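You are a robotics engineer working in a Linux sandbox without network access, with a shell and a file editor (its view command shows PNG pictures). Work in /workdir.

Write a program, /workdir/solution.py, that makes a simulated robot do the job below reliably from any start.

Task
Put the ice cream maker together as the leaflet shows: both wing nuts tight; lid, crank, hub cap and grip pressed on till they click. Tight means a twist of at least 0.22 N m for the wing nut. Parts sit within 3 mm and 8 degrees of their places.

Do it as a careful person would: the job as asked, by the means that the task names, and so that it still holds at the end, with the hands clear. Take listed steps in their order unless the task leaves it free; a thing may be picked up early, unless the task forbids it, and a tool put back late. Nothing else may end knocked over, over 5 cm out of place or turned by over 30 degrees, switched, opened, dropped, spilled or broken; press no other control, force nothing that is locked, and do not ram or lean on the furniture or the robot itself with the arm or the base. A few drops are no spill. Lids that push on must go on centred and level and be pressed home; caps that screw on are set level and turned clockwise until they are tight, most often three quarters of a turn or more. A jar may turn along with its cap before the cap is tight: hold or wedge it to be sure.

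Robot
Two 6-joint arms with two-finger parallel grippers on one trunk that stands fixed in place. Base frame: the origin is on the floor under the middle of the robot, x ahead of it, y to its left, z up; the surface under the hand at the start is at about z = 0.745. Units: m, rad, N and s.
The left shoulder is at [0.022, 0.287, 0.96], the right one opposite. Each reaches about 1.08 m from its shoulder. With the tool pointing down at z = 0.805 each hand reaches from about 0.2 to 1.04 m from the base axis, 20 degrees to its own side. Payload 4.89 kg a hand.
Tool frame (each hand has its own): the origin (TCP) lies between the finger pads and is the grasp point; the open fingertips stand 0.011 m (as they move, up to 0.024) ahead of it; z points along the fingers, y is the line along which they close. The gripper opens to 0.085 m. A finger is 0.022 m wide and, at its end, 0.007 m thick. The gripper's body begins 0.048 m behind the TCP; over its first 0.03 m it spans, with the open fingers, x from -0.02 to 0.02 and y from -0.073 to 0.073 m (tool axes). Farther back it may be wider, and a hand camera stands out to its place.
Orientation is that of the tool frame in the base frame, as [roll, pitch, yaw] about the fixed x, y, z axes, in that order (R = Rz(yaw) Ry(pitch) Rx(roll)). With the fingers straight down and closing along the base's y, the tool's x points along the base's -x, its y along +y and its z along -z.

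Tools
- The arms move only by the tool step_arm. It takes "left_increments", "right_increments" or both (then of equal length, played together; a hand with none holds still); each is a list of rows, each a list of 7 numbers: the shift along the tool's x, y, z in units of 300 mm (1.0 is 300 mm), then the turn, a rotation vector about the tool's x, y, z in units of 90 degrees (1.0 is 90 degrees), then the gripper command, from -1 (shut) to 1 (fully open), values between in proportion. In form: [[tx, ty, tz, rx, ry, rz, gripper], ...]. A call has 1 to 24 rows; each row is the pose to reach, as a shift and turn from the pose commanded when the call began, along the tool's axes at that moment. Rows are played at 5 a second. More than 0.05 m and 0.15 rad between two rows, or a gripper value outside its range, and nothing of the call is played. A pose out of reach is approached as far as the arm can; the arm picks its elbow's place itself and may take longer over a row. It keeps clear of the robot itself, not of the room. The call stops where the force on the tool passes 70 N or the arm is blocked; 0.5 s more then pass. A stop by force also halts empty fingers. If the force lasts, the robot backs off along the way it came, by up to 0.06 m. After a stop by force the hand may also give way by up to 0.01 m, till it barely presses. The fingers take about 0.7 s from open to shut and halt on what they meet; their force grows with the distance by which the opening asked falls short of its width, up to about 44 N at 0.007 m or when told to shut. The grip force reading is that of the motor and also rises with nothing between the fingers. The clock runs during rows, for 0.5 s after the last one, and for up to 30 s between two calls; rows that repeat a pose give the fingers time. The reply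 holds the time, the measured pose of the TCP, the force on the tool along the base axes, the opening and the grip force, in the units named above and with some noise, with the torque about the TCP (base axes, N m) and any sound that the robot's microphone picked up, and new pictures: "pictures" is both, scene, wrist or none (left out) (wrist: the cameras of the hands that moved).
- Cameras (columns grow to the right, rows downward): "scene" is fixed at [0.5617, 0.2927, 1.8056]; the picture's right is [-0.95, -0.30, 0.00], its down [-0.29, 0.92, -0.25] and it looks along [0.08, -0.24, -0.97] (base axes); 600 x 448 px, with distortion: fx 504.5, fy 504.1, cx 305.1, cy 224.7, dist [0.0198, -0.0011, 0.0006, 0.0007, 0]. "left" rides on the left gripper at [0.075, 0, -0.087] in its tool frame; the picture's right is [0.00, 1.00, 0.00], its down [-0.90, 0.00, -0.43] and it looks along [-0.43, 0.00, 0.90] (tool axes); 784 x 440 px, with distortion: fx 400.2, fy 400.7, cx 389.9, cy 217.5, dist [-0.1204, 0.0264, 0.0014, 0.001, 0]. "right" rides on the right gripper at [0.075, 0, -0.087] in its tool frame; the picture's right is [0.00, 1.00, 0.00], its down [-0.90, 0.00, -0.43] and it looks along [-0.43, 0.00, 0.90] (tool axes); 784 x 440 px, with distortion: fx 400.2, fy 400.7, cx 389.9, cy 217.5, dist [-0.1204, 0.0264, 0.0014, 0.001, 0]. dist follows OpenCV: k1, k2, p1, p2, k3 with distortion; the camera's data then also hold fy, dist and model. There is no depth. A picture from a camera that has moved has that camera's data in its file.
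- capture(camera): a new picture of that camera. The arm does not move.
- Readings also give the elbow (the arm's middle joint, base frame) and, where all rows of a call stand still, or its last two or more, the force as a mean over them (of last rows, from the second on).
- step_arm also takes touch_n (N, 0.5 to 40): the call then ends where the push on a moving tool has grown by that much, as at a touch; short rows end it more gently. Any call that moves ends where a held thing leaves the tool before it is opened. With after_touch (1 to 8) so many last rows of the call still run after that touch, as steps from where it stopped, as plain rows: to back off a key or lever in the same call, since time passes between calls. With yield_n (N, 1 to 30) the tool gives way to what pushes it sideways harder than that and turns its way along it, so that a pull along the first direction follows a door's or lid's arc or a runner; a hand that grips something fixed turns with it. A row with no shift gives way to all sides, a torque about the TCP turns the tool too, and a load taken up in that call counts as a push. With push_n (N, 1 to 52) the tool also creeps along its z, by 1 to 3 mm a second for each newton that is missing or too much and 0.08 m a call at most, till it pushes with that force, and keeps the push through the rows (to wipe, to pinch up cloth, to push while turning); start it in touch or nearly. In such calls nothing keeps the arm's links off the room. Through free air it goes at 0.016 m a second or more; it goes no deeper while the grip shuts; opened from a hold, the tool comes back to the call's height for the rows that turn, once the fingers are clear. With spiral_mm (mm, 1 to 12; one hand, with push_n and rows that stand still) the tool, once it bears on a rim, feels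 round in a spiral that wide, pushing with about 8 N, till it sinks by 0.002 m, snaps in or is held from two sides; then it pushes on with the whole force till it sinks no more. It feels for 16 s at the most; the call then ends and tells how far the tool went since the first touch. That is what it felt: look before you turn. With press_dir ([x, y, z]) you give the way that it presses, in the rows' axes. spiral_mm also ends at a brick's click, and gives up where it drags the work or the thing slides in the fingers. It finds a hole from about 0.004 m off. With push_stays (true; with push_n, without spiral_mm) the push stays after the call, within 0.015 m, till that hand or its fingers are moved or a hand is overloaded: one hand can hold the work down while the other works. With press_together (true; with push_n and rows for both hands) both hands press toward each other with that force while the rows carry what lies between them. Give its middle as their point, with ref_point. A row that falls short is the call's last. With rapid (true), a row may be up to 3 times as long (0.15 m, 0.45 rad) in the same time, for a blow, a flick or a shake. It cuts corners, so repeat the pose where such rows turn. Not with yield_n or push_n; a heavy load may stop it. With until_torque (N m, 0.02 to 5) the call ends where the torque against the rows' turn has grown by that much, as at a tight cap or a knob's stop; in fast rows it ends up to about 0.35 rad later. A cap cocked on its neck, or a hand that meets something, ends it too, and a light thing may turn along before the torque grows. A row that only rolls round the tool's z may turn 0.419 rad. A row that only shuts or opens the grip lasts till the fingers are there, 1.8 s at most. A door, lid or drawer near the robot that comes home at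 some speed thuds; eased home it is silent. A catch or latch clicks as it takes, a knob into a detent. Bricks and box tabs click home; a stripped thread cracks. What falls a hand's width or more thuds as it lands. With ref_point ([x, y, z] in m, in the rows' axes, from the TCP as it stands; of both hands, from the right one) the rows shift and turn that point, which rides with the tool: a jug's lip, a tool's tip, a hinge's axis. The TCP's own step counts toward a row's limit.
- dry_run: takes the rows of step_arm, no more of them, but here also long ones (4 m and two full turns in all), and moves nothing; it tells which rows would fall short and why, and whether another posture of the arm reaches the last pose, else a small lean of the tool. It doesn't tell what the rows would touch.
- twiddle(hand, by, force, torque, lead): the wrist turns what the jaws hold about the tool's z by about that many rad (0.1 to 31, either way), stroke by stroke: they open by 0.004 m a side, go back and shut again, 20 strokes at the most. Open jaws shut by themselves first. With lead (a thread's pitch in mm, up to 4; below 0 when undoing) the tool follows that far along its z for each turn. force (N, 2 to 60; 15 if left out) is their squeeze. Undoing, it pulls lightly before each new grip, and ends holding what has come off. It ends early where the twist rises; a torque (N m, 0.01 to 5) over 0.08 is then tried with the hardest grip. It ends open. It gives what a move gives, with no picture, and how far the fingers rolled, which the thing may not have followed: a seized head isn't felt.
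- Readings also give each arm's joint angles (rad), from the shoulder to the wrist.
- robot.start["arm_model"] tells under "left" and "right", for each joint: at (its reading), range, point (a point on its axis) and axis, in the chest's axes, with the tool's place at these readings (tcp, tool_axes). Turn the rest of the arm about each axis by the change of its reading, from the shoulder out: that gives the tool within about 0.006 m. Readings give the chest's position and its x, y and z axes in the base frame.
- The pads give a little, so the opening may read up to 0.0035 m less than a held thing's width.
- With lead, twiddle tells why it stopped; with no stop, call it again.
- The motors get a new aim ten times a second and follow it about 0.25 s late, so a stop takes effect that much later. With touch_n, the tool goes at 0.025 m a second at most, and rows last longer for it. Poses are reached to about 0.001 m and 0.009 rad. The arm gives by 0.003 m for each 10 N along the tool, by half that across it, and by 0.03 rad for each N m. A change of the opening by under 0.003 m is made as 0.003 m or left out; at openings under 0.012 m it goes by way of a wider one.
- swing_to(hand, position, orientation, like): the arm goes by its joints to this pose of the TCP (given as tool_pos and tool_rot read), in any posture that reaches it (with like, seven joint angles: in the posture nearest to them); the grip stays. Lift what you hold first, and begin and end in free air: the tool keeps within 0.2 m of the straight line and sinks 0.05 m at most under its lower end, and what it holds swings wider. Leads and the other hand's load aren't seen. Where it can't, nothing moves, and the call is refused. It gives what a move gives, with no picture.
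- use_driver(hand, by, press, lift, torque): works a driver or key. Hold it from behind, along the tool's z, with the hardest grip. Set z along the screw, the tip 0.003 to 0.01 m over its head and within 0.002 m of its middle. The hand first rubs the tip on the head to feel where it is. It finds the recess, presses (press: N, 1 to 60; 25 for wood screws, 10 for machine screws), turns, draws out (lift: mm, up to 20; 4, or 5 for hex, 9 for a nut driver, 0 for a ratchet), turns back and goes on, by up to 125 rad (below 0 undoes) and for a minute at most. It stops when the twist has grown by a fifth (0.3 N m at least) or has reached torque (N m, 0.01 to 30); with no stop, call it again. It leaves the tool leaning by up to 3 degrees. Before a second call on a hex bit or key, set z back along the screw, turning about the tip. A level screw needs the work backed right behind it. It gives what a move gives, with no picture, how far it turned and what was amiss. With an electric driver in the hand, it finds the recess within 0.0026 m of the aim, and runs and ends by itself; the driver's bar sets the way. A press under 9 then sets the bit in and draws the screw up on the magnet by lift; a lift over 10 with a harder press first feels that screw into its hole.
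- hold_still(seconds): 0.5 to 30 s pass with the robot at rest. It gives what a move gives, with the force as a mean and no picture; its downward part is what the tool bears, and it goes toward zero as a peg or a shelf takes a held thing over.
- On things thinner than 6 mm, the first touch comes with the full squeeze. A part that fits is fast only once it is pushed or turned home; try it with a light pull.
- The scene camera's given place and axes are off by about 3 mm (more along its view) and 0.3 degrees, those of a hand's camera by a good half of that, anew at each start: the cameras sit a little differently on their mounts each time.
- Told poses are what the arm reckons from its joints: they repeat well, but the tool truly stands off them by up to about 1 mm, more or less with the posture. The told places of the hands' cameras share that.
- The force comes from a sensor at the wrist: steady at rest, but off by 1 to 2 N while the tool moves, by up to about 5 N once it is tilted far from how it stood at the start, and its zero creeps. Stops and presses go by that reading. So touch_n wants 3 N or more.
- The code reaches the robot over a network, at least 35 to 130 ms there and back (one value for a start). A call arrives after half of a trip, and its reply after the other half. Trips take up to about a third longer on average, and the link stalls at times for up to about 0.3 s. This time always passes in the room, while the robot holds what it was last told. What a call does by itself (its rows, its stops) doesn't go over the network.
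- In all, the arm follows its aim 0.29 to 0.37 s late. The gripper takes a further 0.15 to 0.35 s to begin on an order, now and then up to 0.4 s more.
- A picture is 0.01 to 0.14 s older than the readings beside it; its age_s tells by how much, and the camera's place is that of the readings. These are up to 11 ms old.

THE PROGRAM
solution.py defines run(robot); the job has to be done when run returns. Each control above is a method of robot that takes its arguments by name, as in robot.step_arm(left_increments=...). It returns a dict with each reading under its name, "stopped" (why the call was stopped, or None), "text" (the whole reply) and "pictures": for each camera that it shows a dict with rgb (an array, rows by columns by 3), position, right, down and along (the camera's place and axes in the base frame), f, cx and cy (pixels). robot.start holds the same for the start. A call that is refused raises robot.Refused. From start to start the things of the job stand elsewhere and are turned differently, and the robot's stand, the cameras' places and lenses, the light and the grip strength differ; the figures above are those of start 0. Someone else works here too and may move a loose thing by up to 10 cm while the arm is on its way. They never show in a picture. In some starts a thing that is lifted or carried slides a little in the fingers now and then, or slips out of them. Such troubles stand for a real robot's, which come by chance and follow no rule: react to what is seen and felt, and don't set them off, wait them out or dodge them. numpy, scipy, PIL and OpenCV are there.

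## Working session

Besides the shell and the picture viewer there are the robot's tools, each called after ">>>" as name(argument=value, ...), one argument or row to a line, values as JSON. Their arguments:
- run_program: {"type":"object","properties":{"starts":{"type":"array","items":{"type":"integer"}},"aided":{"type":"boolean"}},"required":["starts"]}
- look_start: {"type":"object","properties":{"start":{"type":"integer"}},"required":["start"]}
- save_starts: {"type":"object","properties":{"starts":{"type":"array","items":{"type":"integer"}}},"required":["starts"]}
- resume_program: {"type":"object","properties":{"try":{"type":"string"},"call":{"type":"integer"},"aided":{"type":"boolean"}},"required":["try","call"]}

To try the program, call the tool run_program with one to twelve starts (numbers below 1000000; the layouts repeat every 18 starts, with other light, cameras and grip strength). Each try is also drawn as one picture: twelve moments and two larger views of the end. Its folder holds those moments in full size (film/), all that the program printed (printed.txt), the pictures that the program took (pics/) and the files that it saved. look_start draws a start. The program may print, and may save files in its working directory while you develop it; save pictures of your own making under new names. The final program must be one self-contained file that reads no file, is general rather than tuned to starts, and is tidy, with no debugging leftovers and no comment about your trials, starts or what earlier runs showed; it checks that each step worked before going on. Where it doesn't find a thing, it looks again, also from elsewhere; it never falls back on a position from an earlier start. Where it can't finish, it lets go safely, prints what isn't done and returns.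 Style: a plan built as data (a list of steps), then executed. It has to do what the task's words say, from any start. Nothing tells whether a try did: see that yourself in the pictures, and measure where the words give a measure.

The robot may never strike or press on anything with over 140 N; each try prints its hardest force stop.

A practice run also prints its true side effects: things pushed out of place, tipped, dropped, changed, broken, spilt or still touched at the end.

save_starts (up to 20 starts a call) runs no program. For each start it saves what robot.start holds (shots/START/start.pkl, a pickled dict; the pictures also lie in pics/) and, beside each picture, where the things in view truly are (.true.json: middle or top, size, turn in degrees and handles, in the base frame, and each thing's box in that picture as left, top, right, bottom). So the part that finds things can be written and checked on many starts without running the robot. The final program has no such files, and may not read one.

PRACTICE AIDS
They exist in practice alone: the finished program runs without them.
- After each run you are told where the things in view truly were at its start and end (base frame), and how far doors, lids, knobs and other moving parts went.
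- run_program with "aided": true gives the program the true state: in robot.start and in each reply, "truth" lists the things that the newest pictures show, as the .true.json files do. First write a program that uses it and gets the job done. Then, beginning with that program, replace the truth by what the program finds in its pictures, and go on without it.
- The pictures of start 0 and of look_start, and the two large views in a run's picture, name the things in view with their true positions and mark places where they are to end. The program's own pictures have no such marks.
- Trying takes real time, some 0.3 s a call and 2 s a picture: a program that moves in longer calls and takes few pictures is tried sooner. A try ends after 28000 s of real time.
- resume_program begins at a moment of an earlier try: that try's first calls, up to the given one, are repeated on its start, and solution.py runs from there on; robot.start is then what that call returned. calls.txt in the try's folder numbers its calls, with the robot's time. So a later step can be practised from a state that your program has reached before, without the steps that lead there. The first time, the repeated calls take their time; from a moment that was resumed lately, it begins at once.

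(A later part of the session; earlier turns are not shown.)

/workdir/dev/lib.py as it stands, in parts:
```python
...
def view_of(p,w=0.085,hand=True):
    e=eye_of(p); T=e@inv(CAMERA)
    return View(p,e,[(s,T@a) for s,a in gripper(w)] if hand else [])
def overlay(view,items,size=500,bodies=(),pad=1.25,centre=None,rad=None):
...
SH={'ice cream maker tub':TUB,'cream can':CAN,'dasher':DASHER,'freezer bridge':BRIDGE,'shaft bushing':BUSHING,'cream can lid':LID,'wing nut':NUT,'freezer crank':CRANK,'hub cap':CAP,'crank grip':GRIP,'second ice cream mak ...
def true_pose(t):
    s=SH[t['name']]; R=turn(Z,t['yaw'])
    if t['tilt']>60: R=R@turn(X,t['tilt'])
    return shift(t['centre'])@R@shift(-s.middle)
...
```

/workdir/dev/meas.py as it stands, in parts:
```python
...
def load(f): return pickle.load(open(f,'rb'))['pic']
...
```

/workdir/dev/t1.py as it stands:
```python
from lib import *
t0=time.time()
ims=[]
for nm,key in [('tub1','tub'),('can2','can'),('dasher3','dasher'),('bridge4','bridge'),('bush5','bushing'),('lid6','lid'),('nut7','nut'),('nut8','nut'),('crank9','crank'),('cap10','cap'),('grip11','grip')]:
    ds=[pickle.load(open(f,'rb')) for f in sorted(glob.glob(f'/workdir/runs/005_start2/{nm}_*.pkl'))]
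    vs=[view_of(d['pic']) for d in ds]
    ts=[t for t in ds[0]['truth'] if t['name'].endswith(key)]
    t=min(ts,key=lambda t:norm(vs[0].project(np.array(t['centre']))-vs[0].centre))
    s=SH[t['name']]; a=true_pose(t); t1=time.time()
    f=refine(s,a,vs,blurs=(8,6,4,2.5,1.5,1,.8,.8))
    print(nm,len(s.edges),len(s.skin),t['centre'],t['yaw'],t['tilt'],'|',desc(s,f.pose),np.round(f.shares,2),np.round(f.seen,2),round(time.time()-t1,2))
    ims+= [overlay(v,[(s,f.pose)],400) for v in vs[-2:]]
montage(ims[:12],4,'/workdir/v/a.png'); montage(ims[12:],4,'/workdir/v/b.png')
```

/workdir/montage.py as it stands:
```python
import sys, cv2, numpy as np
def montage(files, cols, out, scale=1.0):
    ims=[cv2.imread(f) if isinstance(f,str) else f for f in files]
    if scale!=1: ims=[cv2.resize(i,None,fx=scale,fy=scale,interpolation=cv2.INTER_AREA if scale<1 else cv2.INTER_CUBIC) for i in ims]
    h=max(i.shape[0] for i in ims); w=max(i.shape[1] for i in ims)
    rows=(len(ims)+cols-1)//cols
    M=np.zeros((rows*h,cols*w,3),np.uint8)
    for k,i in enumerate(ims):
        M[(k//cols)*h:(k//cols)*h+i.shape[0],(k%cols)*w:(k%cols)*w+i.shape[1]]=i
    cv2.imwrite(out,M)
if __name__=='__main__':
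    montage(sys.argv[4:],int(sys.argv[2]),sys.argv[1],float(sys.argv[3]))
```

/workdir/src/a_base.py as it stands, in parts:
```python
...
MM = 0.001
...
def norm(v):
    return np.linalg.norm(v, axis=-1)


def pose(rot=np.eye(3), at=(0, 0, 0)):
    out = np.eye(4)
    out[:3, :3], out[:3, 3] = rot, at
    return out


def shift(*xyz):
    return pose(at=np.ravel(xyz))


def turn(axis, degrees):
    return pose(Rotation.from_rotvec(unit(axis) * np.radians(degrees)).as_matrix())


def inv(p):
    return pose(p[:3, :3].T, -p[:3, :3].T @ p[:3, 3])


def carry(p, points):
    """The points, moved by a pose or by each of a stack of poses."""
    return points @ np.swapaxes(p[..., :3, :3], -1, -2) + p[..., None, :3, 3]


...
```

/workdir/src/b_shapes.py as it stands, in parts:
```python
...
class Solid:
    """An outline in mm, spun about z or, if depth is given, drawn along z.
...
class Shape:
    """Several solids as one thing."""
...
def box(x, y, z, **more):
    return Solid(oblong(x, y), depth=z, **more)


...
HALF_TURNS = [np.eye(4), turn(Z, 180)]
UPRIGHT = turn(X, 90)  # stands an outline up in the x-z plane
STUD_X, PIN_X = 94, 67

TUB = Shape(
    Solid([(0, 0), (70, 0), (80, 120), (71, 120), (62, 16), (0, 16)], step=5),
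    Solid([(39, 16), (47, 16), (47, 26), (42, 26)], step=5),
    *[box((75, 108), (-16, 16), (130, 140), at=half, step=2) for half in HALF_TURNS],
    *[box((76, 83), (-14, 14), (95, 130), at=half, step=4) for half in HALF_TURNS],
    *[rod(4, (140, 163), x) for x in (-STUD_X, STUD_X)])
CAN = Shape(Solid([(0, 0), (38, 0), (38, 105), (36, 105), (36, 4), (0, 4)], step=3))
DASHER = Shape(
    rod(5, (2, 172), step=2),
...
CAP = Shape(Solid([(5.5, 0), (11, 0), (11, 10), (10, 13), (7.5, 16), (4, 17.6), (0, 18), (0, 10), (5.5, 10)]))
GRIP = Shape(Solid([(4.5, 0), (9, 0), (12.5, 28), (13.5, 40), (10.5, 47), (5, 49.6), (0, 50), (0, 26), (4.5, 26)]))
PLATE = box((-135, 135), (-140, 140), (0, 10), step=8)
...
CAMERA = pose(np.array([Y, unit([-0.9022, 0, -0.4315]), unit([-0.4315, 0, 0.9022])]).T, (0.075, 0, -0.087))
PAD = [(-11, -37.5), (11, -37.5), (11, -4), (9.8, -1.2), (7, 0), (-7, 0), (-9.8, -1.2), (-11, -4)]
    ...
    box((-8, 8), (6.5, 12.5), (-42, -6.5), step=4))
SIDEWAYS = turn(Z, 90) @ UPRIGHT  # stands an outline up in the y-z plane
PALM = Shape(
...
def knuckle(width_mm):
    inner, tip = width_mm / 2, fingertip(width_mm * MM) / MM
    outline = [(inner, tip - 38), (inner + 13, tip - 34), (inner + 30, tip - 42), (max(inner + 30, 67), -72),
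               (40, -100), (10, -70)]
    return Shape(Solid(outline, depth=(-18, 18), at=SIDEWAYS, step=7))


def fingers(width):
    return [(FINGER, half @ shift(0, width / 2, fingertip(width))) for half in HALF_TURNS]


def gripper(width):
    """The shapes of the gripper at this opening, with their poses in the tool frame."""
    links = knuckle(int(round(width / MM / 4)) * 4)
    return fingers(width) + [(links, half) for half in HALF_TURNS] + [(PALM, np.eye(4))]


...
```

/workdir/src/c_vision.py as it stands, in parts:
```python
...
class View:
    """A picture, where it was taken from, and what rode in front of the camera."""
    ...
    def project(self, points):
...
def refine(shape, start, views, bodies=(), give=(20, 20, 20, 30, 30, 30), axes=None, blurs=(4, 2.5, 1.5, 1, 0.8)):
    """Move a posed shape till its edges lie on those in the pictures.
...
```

View /workdir/v/a.png

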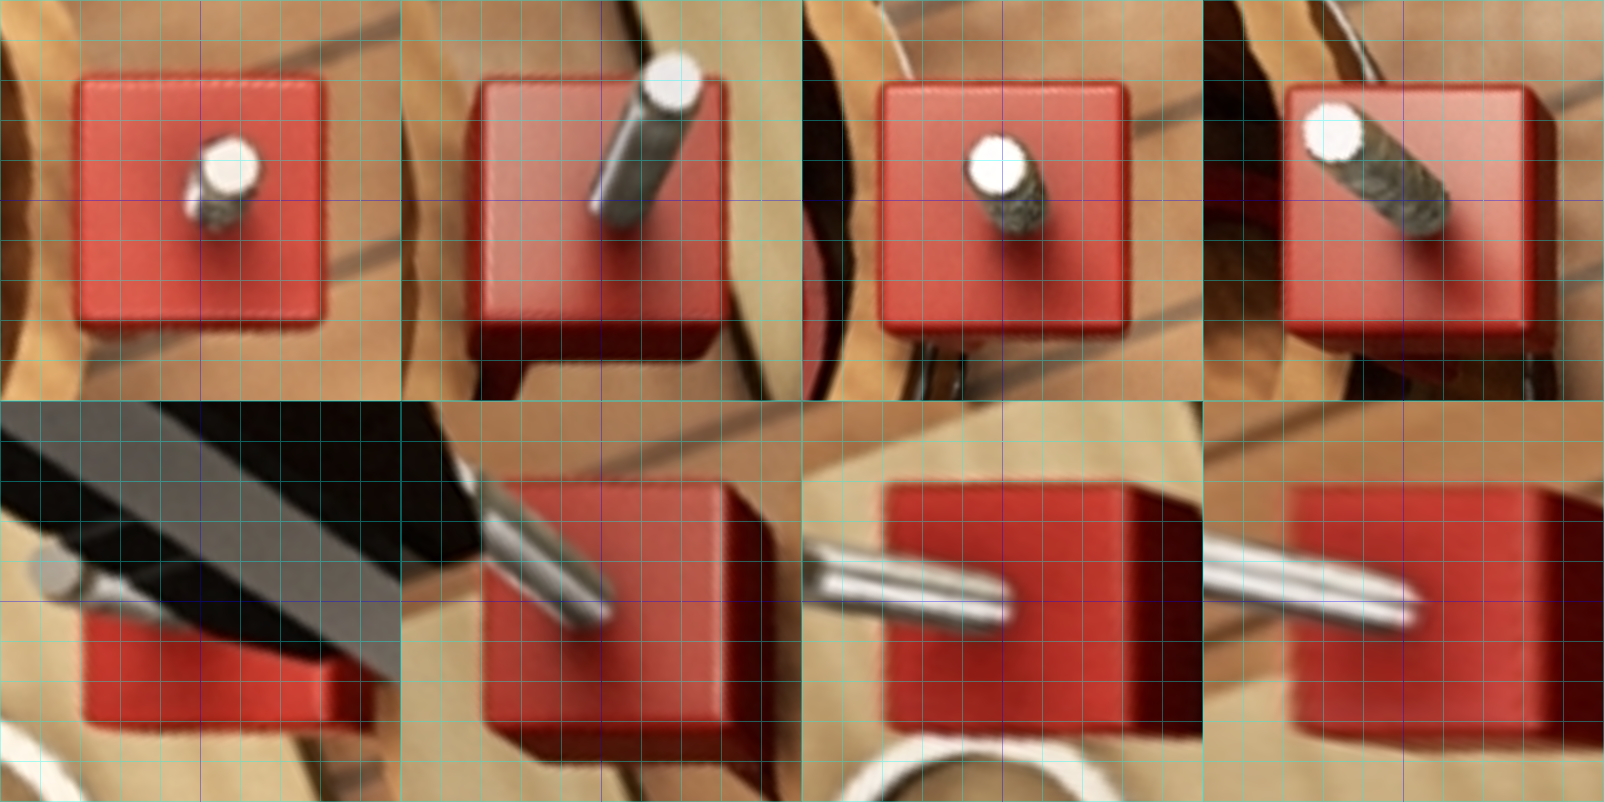

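View /workdir/v/b.png

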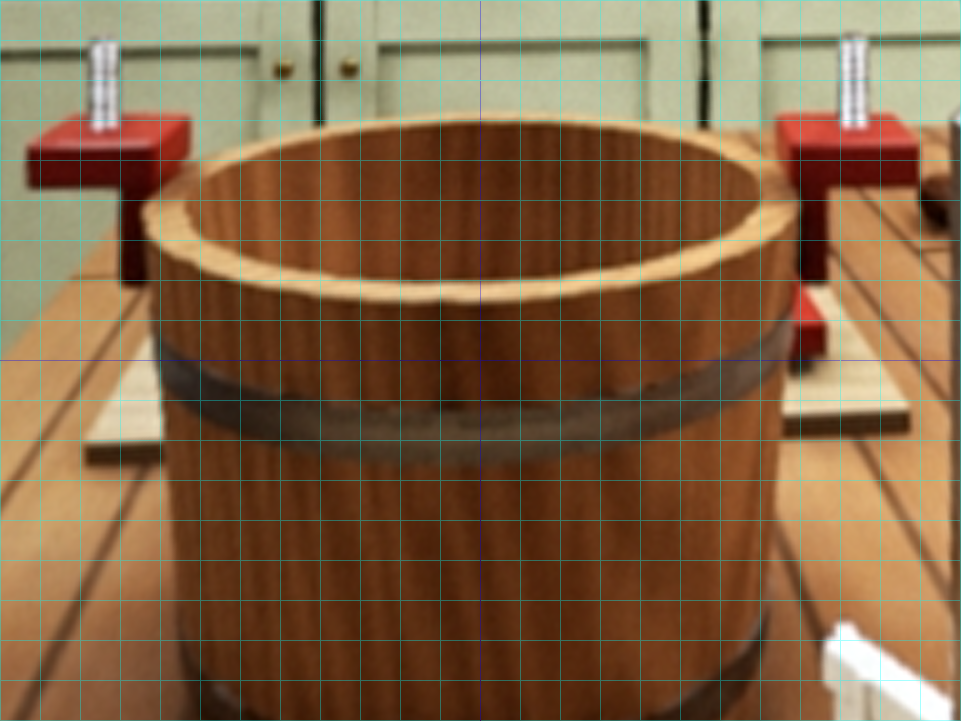

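```bash
cd /workdir; python - <<'E'
s=open('src/b_shapes.py').read()
a=s.index('TUB = Shape('); b=s.index('CAN = Shape')
s=s[:a]+'''TUB = Shape(
    Solid([(0, 0), (70, 0), (80, 125), (70.8, 125), (61.5, 16), (0, 16)], step=5),
    Solid([(38.8, 16), (46.5, 16), (46.5, 31.5), (42.8, 31.5), (38.8, 26.5)], step=5),
    *[box((76.5, 107.5), (-15.5, 15.5), (130, 140), at=half, step=2) for half in HALF_TURNS],
    *[box((79, 86), (-14, 14), (103, 130), at=half, step=4) for half in HALF_TURNS],
    *[Solid([(0, 140), (3.8, 140), (3.8, 162), (3, 163), (0, 163)], at=half @ shift(STUD_X * MM, 0, 0))
      for half in HALF_TURNS])
'''+s[b:]
s=s.replace('(10.5, 47), (5, 49.6), (0, 50)','(12.3, 45), (9.5, 50), (0, 50)')
open('src/b_shapes.py','w').write(s)
E
python dev/t1.py
cat > dev/t3.py <<'E'
from lib import *
acc=0
for st in range(36):
    s=pickle.load(open(f'/workdir/shots/{st}/start.pkl','rb'))
    if st==5: keep=s
ims=[]
for st,h in((5,'left'),(12,'right')):
    s=pickle.load(open(f'/workdir/shots/{st}/start.pkl','rb'))
    p=s['pictures'][h]; v=View(p,CAMERA); v.rgb=np.uint8(255*(v.rgb/255.)**0.5)
    for k in (0,1):
        ims.append(overlay(v,[fingers(0.085)[k],gripper(0.085)[2+k]],700,pad=1.7))
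montage(ims,2,'/workdir/v/a.png')
E
python dev/t3.py
```

```text
tub1 3189 8987 [0.767, 0.004, 0.826] -111.0 0 | c=[0.7684 0.0039 0.8264] yaw=-110.8 tilt=0.2 [0.66 0.58 0.64 0.51] [0.92 0.99 1.   1.  ] 0.4
can2 1572 6799 [0.755, 0.349, 0.807] 38.0 0 | c=[0.7552 0.3476 0.8069] yaw=33.6 tilt=0.2 [0.69 0.68 0.58 0.7 ] [1. 1. 1. 1.] 0.1
dasher3 3732 3537 [0.815, 0.226, 0.841] 68.0 0 | c=[0.8152 0.2246 0.8398] yaw=67.4 tilt=0.5 [0.48 0.4  0.48 0.53] [1. 1. 1. 1.] 0.36
bridge4 688 1430 [0.845, -0.292, 0.769] -92.0 0 | c=[ 0.8471 -0.2922  0.7687] yaw=-92.0 tilt=0.5 [0.72 0.74] [0.95 1.  ] 0.05
bush5 859 1960 [0.694, 0.202, 0.765] -80.0 0 | c=[0.6939 0.201  0.7656] yaw=-84.9 tilt=1.1 [0.73 0.65] [1. 1.] 0.03
lid6 1104 5325 [0.626, 0.359, 0.766] -47.0 13 | c=[0.6277 0.3582 0.7637] yaw=-72.4 tilt=12.8 [0.35 0.51] [1. 1.] 0.04
nut7 504 1089 [0.73, -0.164, 0.765] 167.0 0 | c=[ 0.7321 -0.1633  0.7648] yaw=166.5 tilt=0.2 [0.62 0.54] [1. 1.] 0.05
nut8 504 1089 [0.681, -0.185, 0.765] -104.0 0 | c=[ 0.6823 -0.1849  0.7642] yaw=-103.8 tilt=0.6 [0.65 0.46] [1. 1.] 0.04
crank9 1549 3225 [0.594, -0.227, 0.762] -40.0 90 | c=[ 0.596  -0.2263  0.7604] yaw=-39.9 tilt=91.5 [0.61 0.47] [1. 1.] 0.06
cap10 809 1271 [0.691, -0.435, 0.758] -55.0 33 | c=[ 0.6924 -0.4349  0.7592] yaw=-72.1 tilt=29.4 [0.69 0.67] [1. 1.] 0.03
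grip11 1574 2698 [0.662, -0.312, 0.768] 79.0 86 | c=[ 0.6633 -0.3119  0.7674] yaw=80.0 tilt=87.9 [0.67 0.59] [1. 1.] 0.03
```

View /workdir/v/a.png

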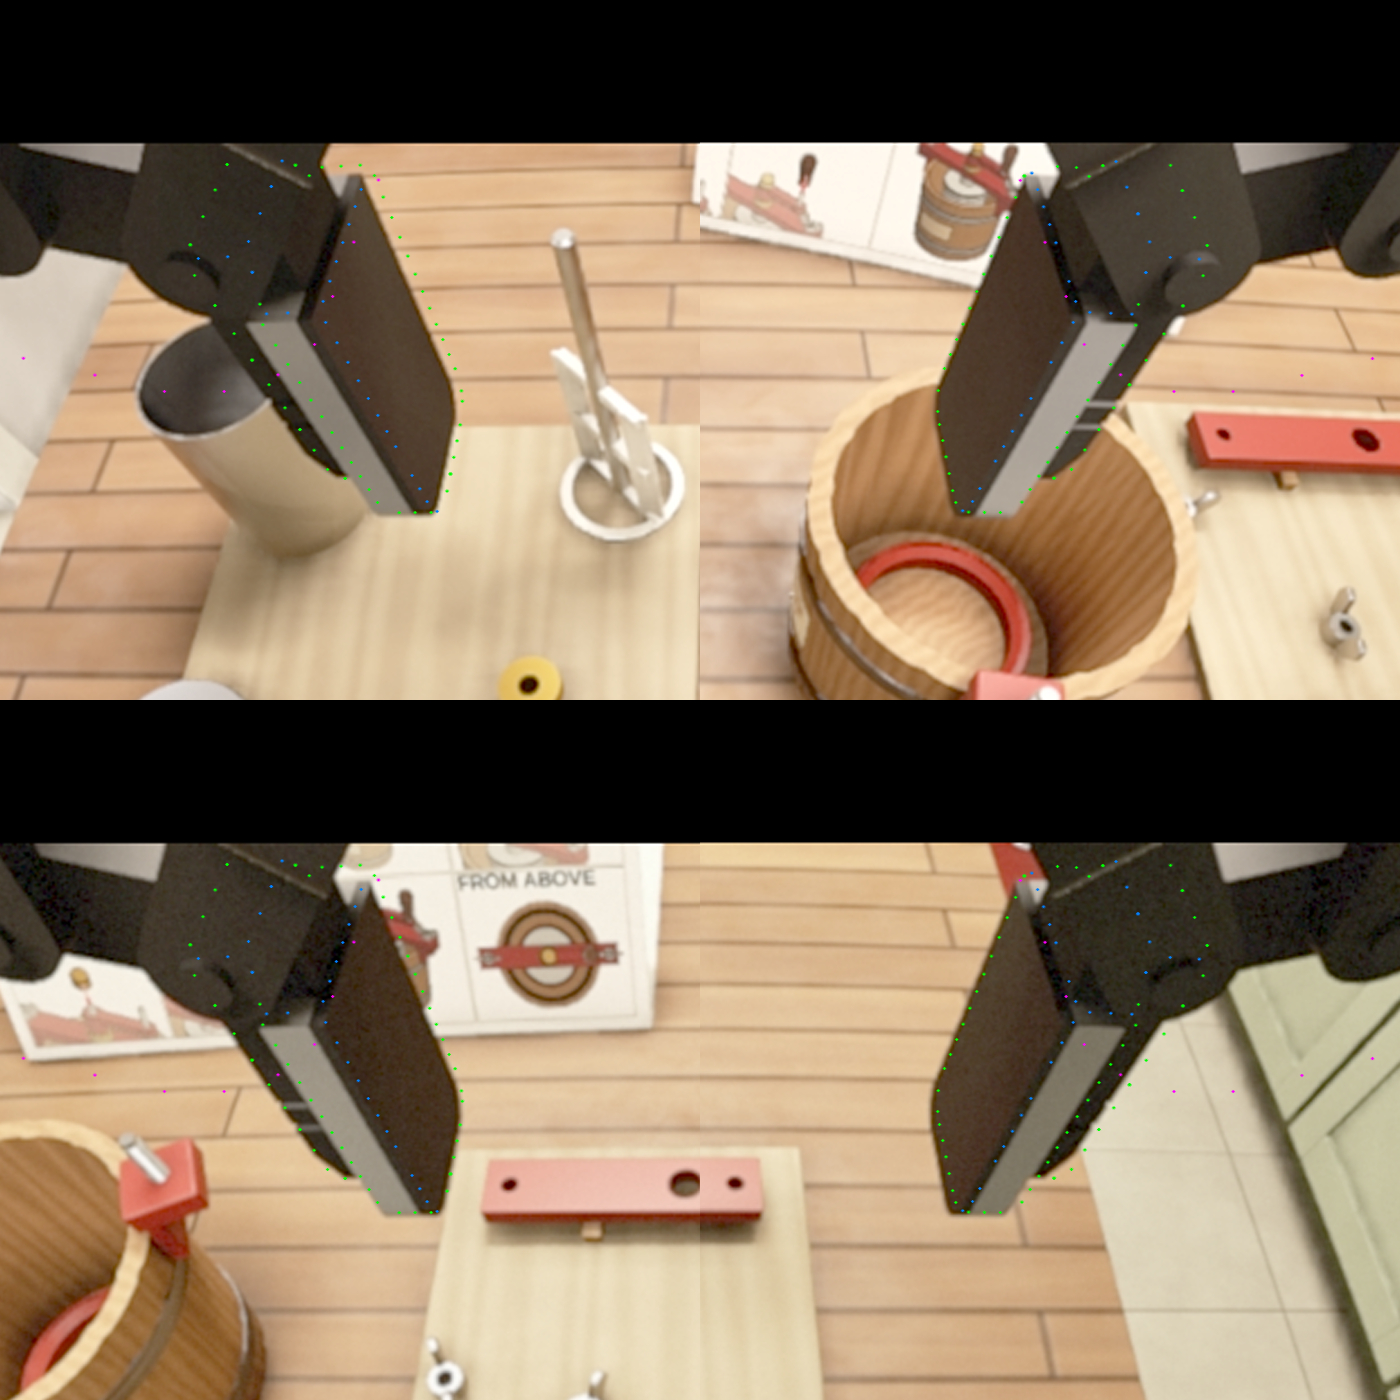

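```bash
cd /workdir; python - <<'E'
s=open('src/b_shapes.py').read()
a=s.index('PAD = ['); b=s.index('SIDEWAYS')
s=s[:a]+'''PAD = [(-11, -37.5), (11, -37.5), (11, -4.5), (10.4, -2.2), (8.8, -0.6), (6.5, 0),
       (-6.5, 0), (-8.8, -0.6), (-10.4, -2.2), (-11, -4.5)]
FINGER = Shape(
    Solid(PAD, depth=(-7.3, 0), at=UPRIGHT, step=3),
    Solid([(7.3, -6.5), (11.5, -6.5), (13, -11), (13, -42), (7.3, -42)], depth=(-7.5, 7.5), at=turn(Z, 90) @ UPRIGHT, step=4))
'''+s[b:]
s=s.replace('(inner + 13, tip - 34), (inner + 30, tip - 42)','(inner + 13, tip - 37), (inner + 30, tip - 44)')
open('src/b_shapes.py','w').write(s)
E
cat > dev/t3.py <<'E'
from lib import *
def pads(w): return Shape(*[Solid(PAD,depth=(-7.3,0),at=at@UPRIGHT,step=1) for _,at in fingers(w)])
P=pads(0.085)
def cal(p):
    v=View(p,CAMERA,gripper(0.085)[:4]); 
    return refine(P,np.eye(4),[v],give=(2,2,2,.01,.01,.01),blurs=(6,4,2.5,1.5,1,.8)),v
if __name__=='__main__':
  out=[];ims=[]
  for st in range(36):
    s=pickle.load(open(f'/workdir/shots/{st}/start.pkl','rb'))
    for h in('left','right'):
        f,v=cal(s['pictures'][h]); out.append([*f.pose[:3,3]/MM,f.share,s[h+'_gripper_width']/MM])
        if st in(2,5):
            print(st,h,out[-1]); v.rgb=np.uint8(255*(v.rgb/255.)**0.5); ims.append(overlay(v,[(P,f.pose)],700,centre=[0,0.045,0],rad=0.02))
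  out=np.array(out); print(out.mean(0),out.std(0),out.min(0),out.max(0))
  montage(ims,2,'/workdir/v/a.png')
  for nm in('can2','nut7'):
    for f in sorted(glob.glob(f'/workdir/runs/005_start2/{nm}_*.pkl'))+sorted(glob.glob(f'/workdir/runs/005_start2/{"bush5" if nm=="can2" else "tub1"}_*.pkl')):
        r=cal(pickle.load(open(f,'rb'))['pic'])[0]; print(f[-12:],r.pose[:3,3]/MM,round(r.share,2))
E
python dev/t3.py
```

```text
2 left [np.float64(-0.9501911906717252), np.float64(-0.643916791780812), np.float64(1.5939052021755329), np.float64(0.626073146534528), 85.2]
2 right [np.float64(-1.0126949623389012), np.float64(0.474871777645639), np.float64(-0.8802370071339267), np.float64(0.6101210536921198), 85.2]
5 left [np.float64(0.3616898800990503), np.float64(0.6979720660030532), np.float64(0.19432167961631802), np.float64(0.5572097472457023), 85.2]
5 right [np.float64(-0.9005128696614342), np.float64(1.4068659930383265), np.float64(-0.5197644199276841), np.float64(0.7926918825782572), 85.2]
[-0.1868 -0.1266  0.0364  0.5627 85.2   ] [1.145  0.8916 1.9363 0.0852 0.0913] [-2.8629 -1.7536 -4.3655  0.3676 85.    ] [ 3.0347  2.0028  5.6395  0.814  85.3   ]
2/can2_0.pkl [-0.9027 -0.6636  1.6158] 0.59
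2/can2_1.pkl [-0.9594 -0.6433  1.5691] 0.62
2/can2_2.pkl [-0.9795 -0.5406  1.6514] 0.54
2/can2_3.pkl [-0.8746 -0.6207  1.4988] 0.59
/bush5_0.pkl [-0.8713 -0.6463  1.4887] 0.59
/bush5_1.pkl [-0.8593 -0.6507  1.5723] 0.61
2/nut7_0.pkl [-0.6956  0.6354 -1.2537] 0.64
2/nut7_1.pkl [-0.7249  0.6428 -1.2369] 0.57
2/tub1_0.pkl [-0.6325  0.6655 -1.1191] 0.6
2/tub1_1.pkl [-0.8654  0.5688 -1.0713] 0.65
2/tub1_2.pkl [-0.6677  0.6735 -1.2757] 0.57
2/tub1_3.pkl [-0.8743  0.5739 -1.0569] 0.61
```

View /workdir/v/a.png

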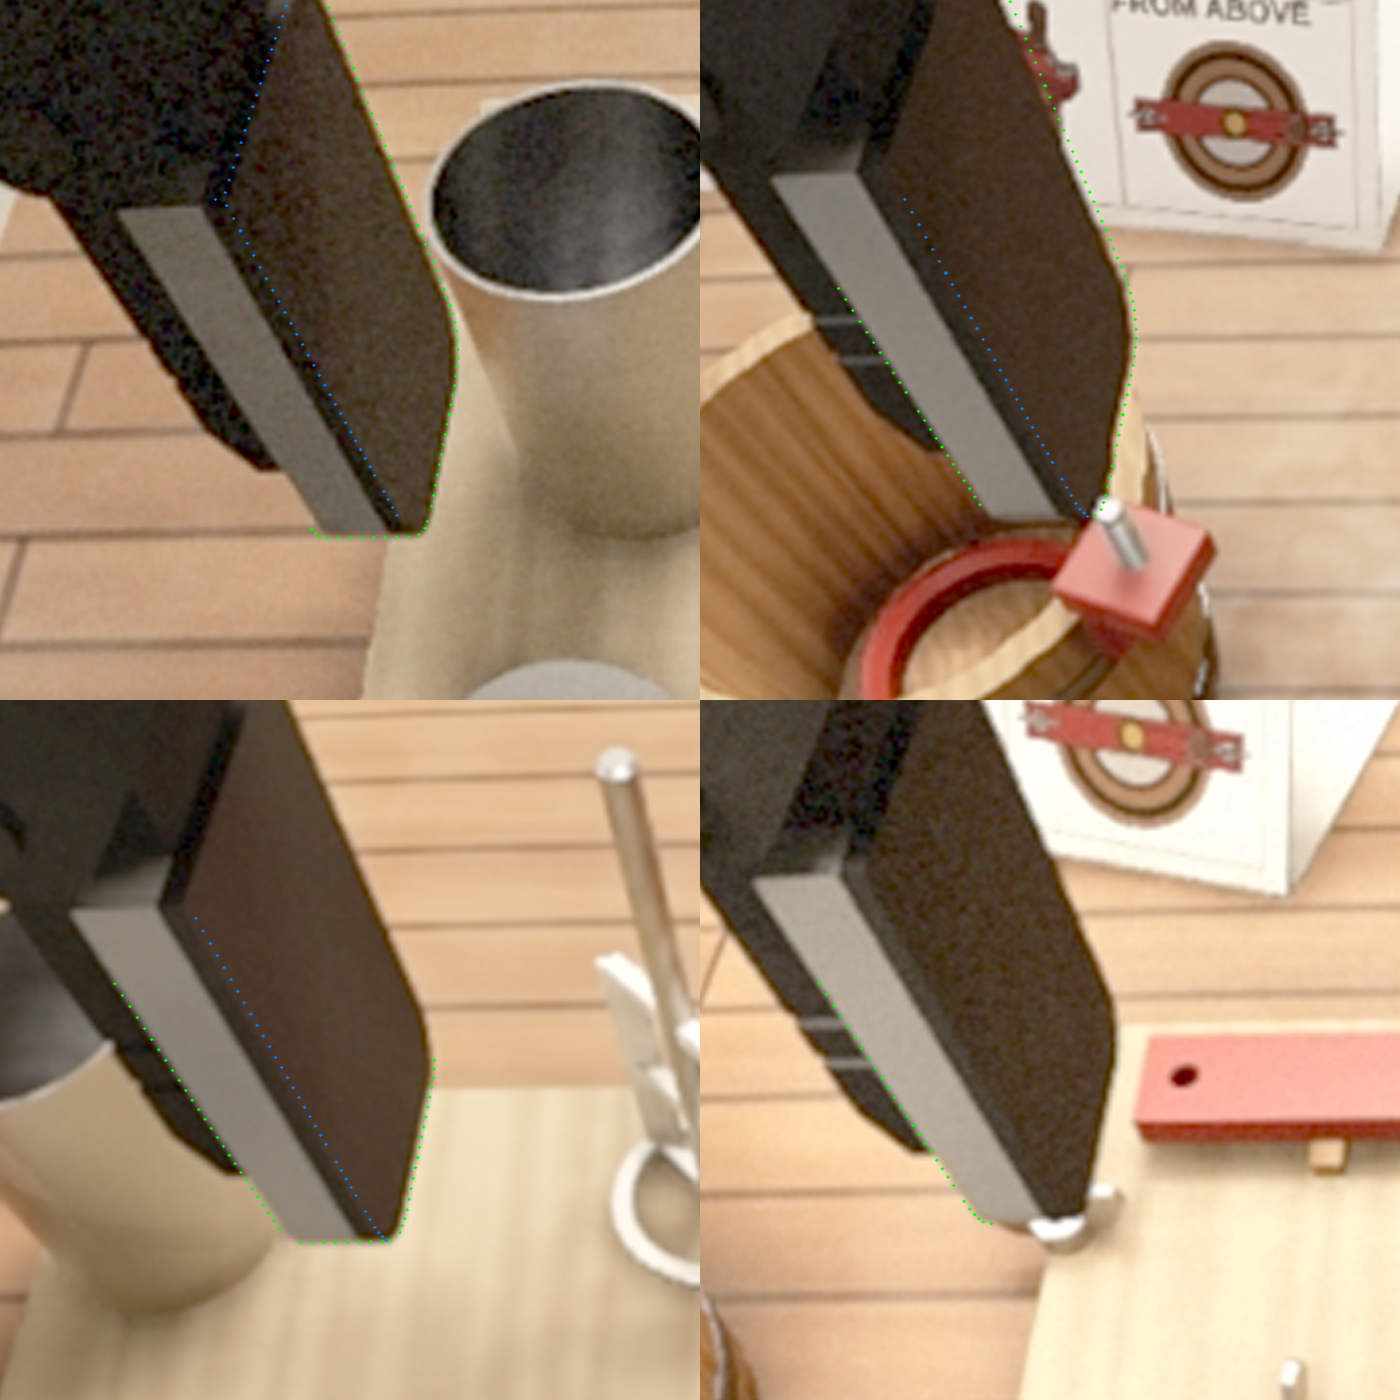

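```bash
cd /workdir; cat > dev/t3.py <<'E'
from lib import *
def pads(w): return Shape(*[Solid(PAD,depth=(-7.3,0),at=at@UPRIGHT,step=1) for _,at in fingers(w)])
P=pads(0.085)
def cal(p):
    v=View(p,CAMERA); 
    return refine(P,np.eye(4),[v],give=(2,2,2,.01,.01,.01),blurs=(6,4,2.5,1.5,1,.8)),v
if __name__=='__main__':
  out=[];ims=[]
  for st in range(36):
    s=pickle.load(open(f'/workdir/shots/{st}/start.pkl','rb'))
    for h in('left','right'):
        f,v=cal(s['pictures'][h]); out.append([*(f.pose[:3,3]@CAMERA[:3,:3])/MM,f.share,s[h+'_gripper_width']/MM])
  out=np.array(out); print(out.mean(0),out.std(0),out.min(0),out.max(0))
  for nm,key in [('tub1','tub'),('bridge4','bridge'),('nut7','nut'),('nut8','nut'),('crank9','crank'),('cap10','cap'),('grip11','grip'),('can2','can'),('dasher3','dasher'),('bush5','bushing'),('lid6','lid')]:
    ds=[pickle.load(open(f,'rb')) for f in sorted(glob.glob(f'/workdir/runs/005_start2/{nm}_*.pkl'))]
    cs=[cal(d['pic'])[0].pose for d in ds]
    res=[]
    for corr in (0,1):
        vs=[view_of(d['pic']) for d in ds]
        if corr:
            for v,c in zip(vs,cs): v.eye=v.eye@inv(CAMERA)@inv(c)@CAMERA
        ts=[t for t in ds[0]['truth'] if t['name'].endswith(key)]
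        t=min(ts,key=lambda t:norm(vs[0].project(np.array(t['centre']))-vs[0].centre))
        s=SH[t['name']]; a=true_pose(t)
        f=refine(s,a,vs,blurs=(8,6,4,2.5,1.5,1,.8,.8)); res+=[np.round((carry(f.pose,s.middle[None])[0]-t['centre'])/MM,1),round(f.share,2)]
    print(nm,*res,np.round([c[:3,3]/MM for c in cs],1).tolist())
E
python dev/t3.py
```

```text
[-0.1268  0.224   0.2386  0.4059 85.2   ] [1.0184 1.0555 1.9928 0.0281 0.0913] [-2.0146 -2.4782 -4.0225  0.2814 85.    ] [ 2.3723  2.5736  4.5877  0.4768 85.3   ]
tub1 [ 1.4 -0.1  0.4] 0.6 [ 0.9 -1.  -0.5] 0.63 [[-0.9, 0.7, -0.7], [-1.1, 0.7, -0.8], [-1.1, 0.7, -0.8], [-0.9, 0.7, -0.8]]
bridge4 [ 2.1 -0.2 -0.3] 0.73 [ 0.9 -0.9 -0.9] 0.73 [[-1.0, 0.7, -0.9], [-1.1, 0.7, -0.9]]
nut7 [ 2.1  0.7 -0.2] 0.58 [ 0.8  0.  -0.6] 0.58 [[-1.0, 0.7, -0.8], [-1.1, 0.7, -0.8]]
nut8 [ 1.3  0.1 -0.8] 0.56 [ 0.1 -0.5 -1.1] 0.56 [[-1.0, 0.7, -0.8], [-1.0, 0.7, -0.9]]
crank9 [ 2.   0.7 -1.6] 0.54 [ 0.8 -0.  -2.1] 0.54 [[-0.9, 0.7, -0.8], [-1.0, 0.7, -0.9]]
cap10 [1.4 0.1 1.2] 0.68 [ 0.2 -0.6  0.6] 0.7 [[-1.0, 0.7, -0.8], [-1.0, 0.7, -0.8]]
grip11 [ 1.3  0.1 -0.6] 0.63 [-0.2 -0.5 -1.3] 0.59 [[-1.0, 0.7, -0.8], [-0.9, 0.7, -0.9]]
can2 [ 0.2 -1.4 -0.1] 0.66 [-0.1 -0.6  0.6] 0.75 [[-1.4, -0.7, 1.9], [-1.3, -0.7, 1.9], [-1.5, -0.7, 2.0], [-1.3, -0.7, 1.9]]
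dasher3 [ 0.2 -1.4 -1.2] 0.47 [ 0.3 -0.7 -1.7] 0.51 [[-1.4, -0.7, 2.0], [-1.5, -0.6, 1.9], [-1.5, -0.6, 1.8], [-1.4, -0.7, 1.9]]
bush5 [-0.1 -1.   0.6] 0.69 [-1.1 -0.4  2.3] 0.7 [[-1.5, -0.7, 1.9], [-1.3, -0.6, 1.9]]
lid6 [ 1.7 -0.8 -2.3] 0.43 [ 0.4 -0.4 -0.9] 0.66 [[-1.5, -0.6, 2.1], [-1.5, -0.7, 2.0]]
```

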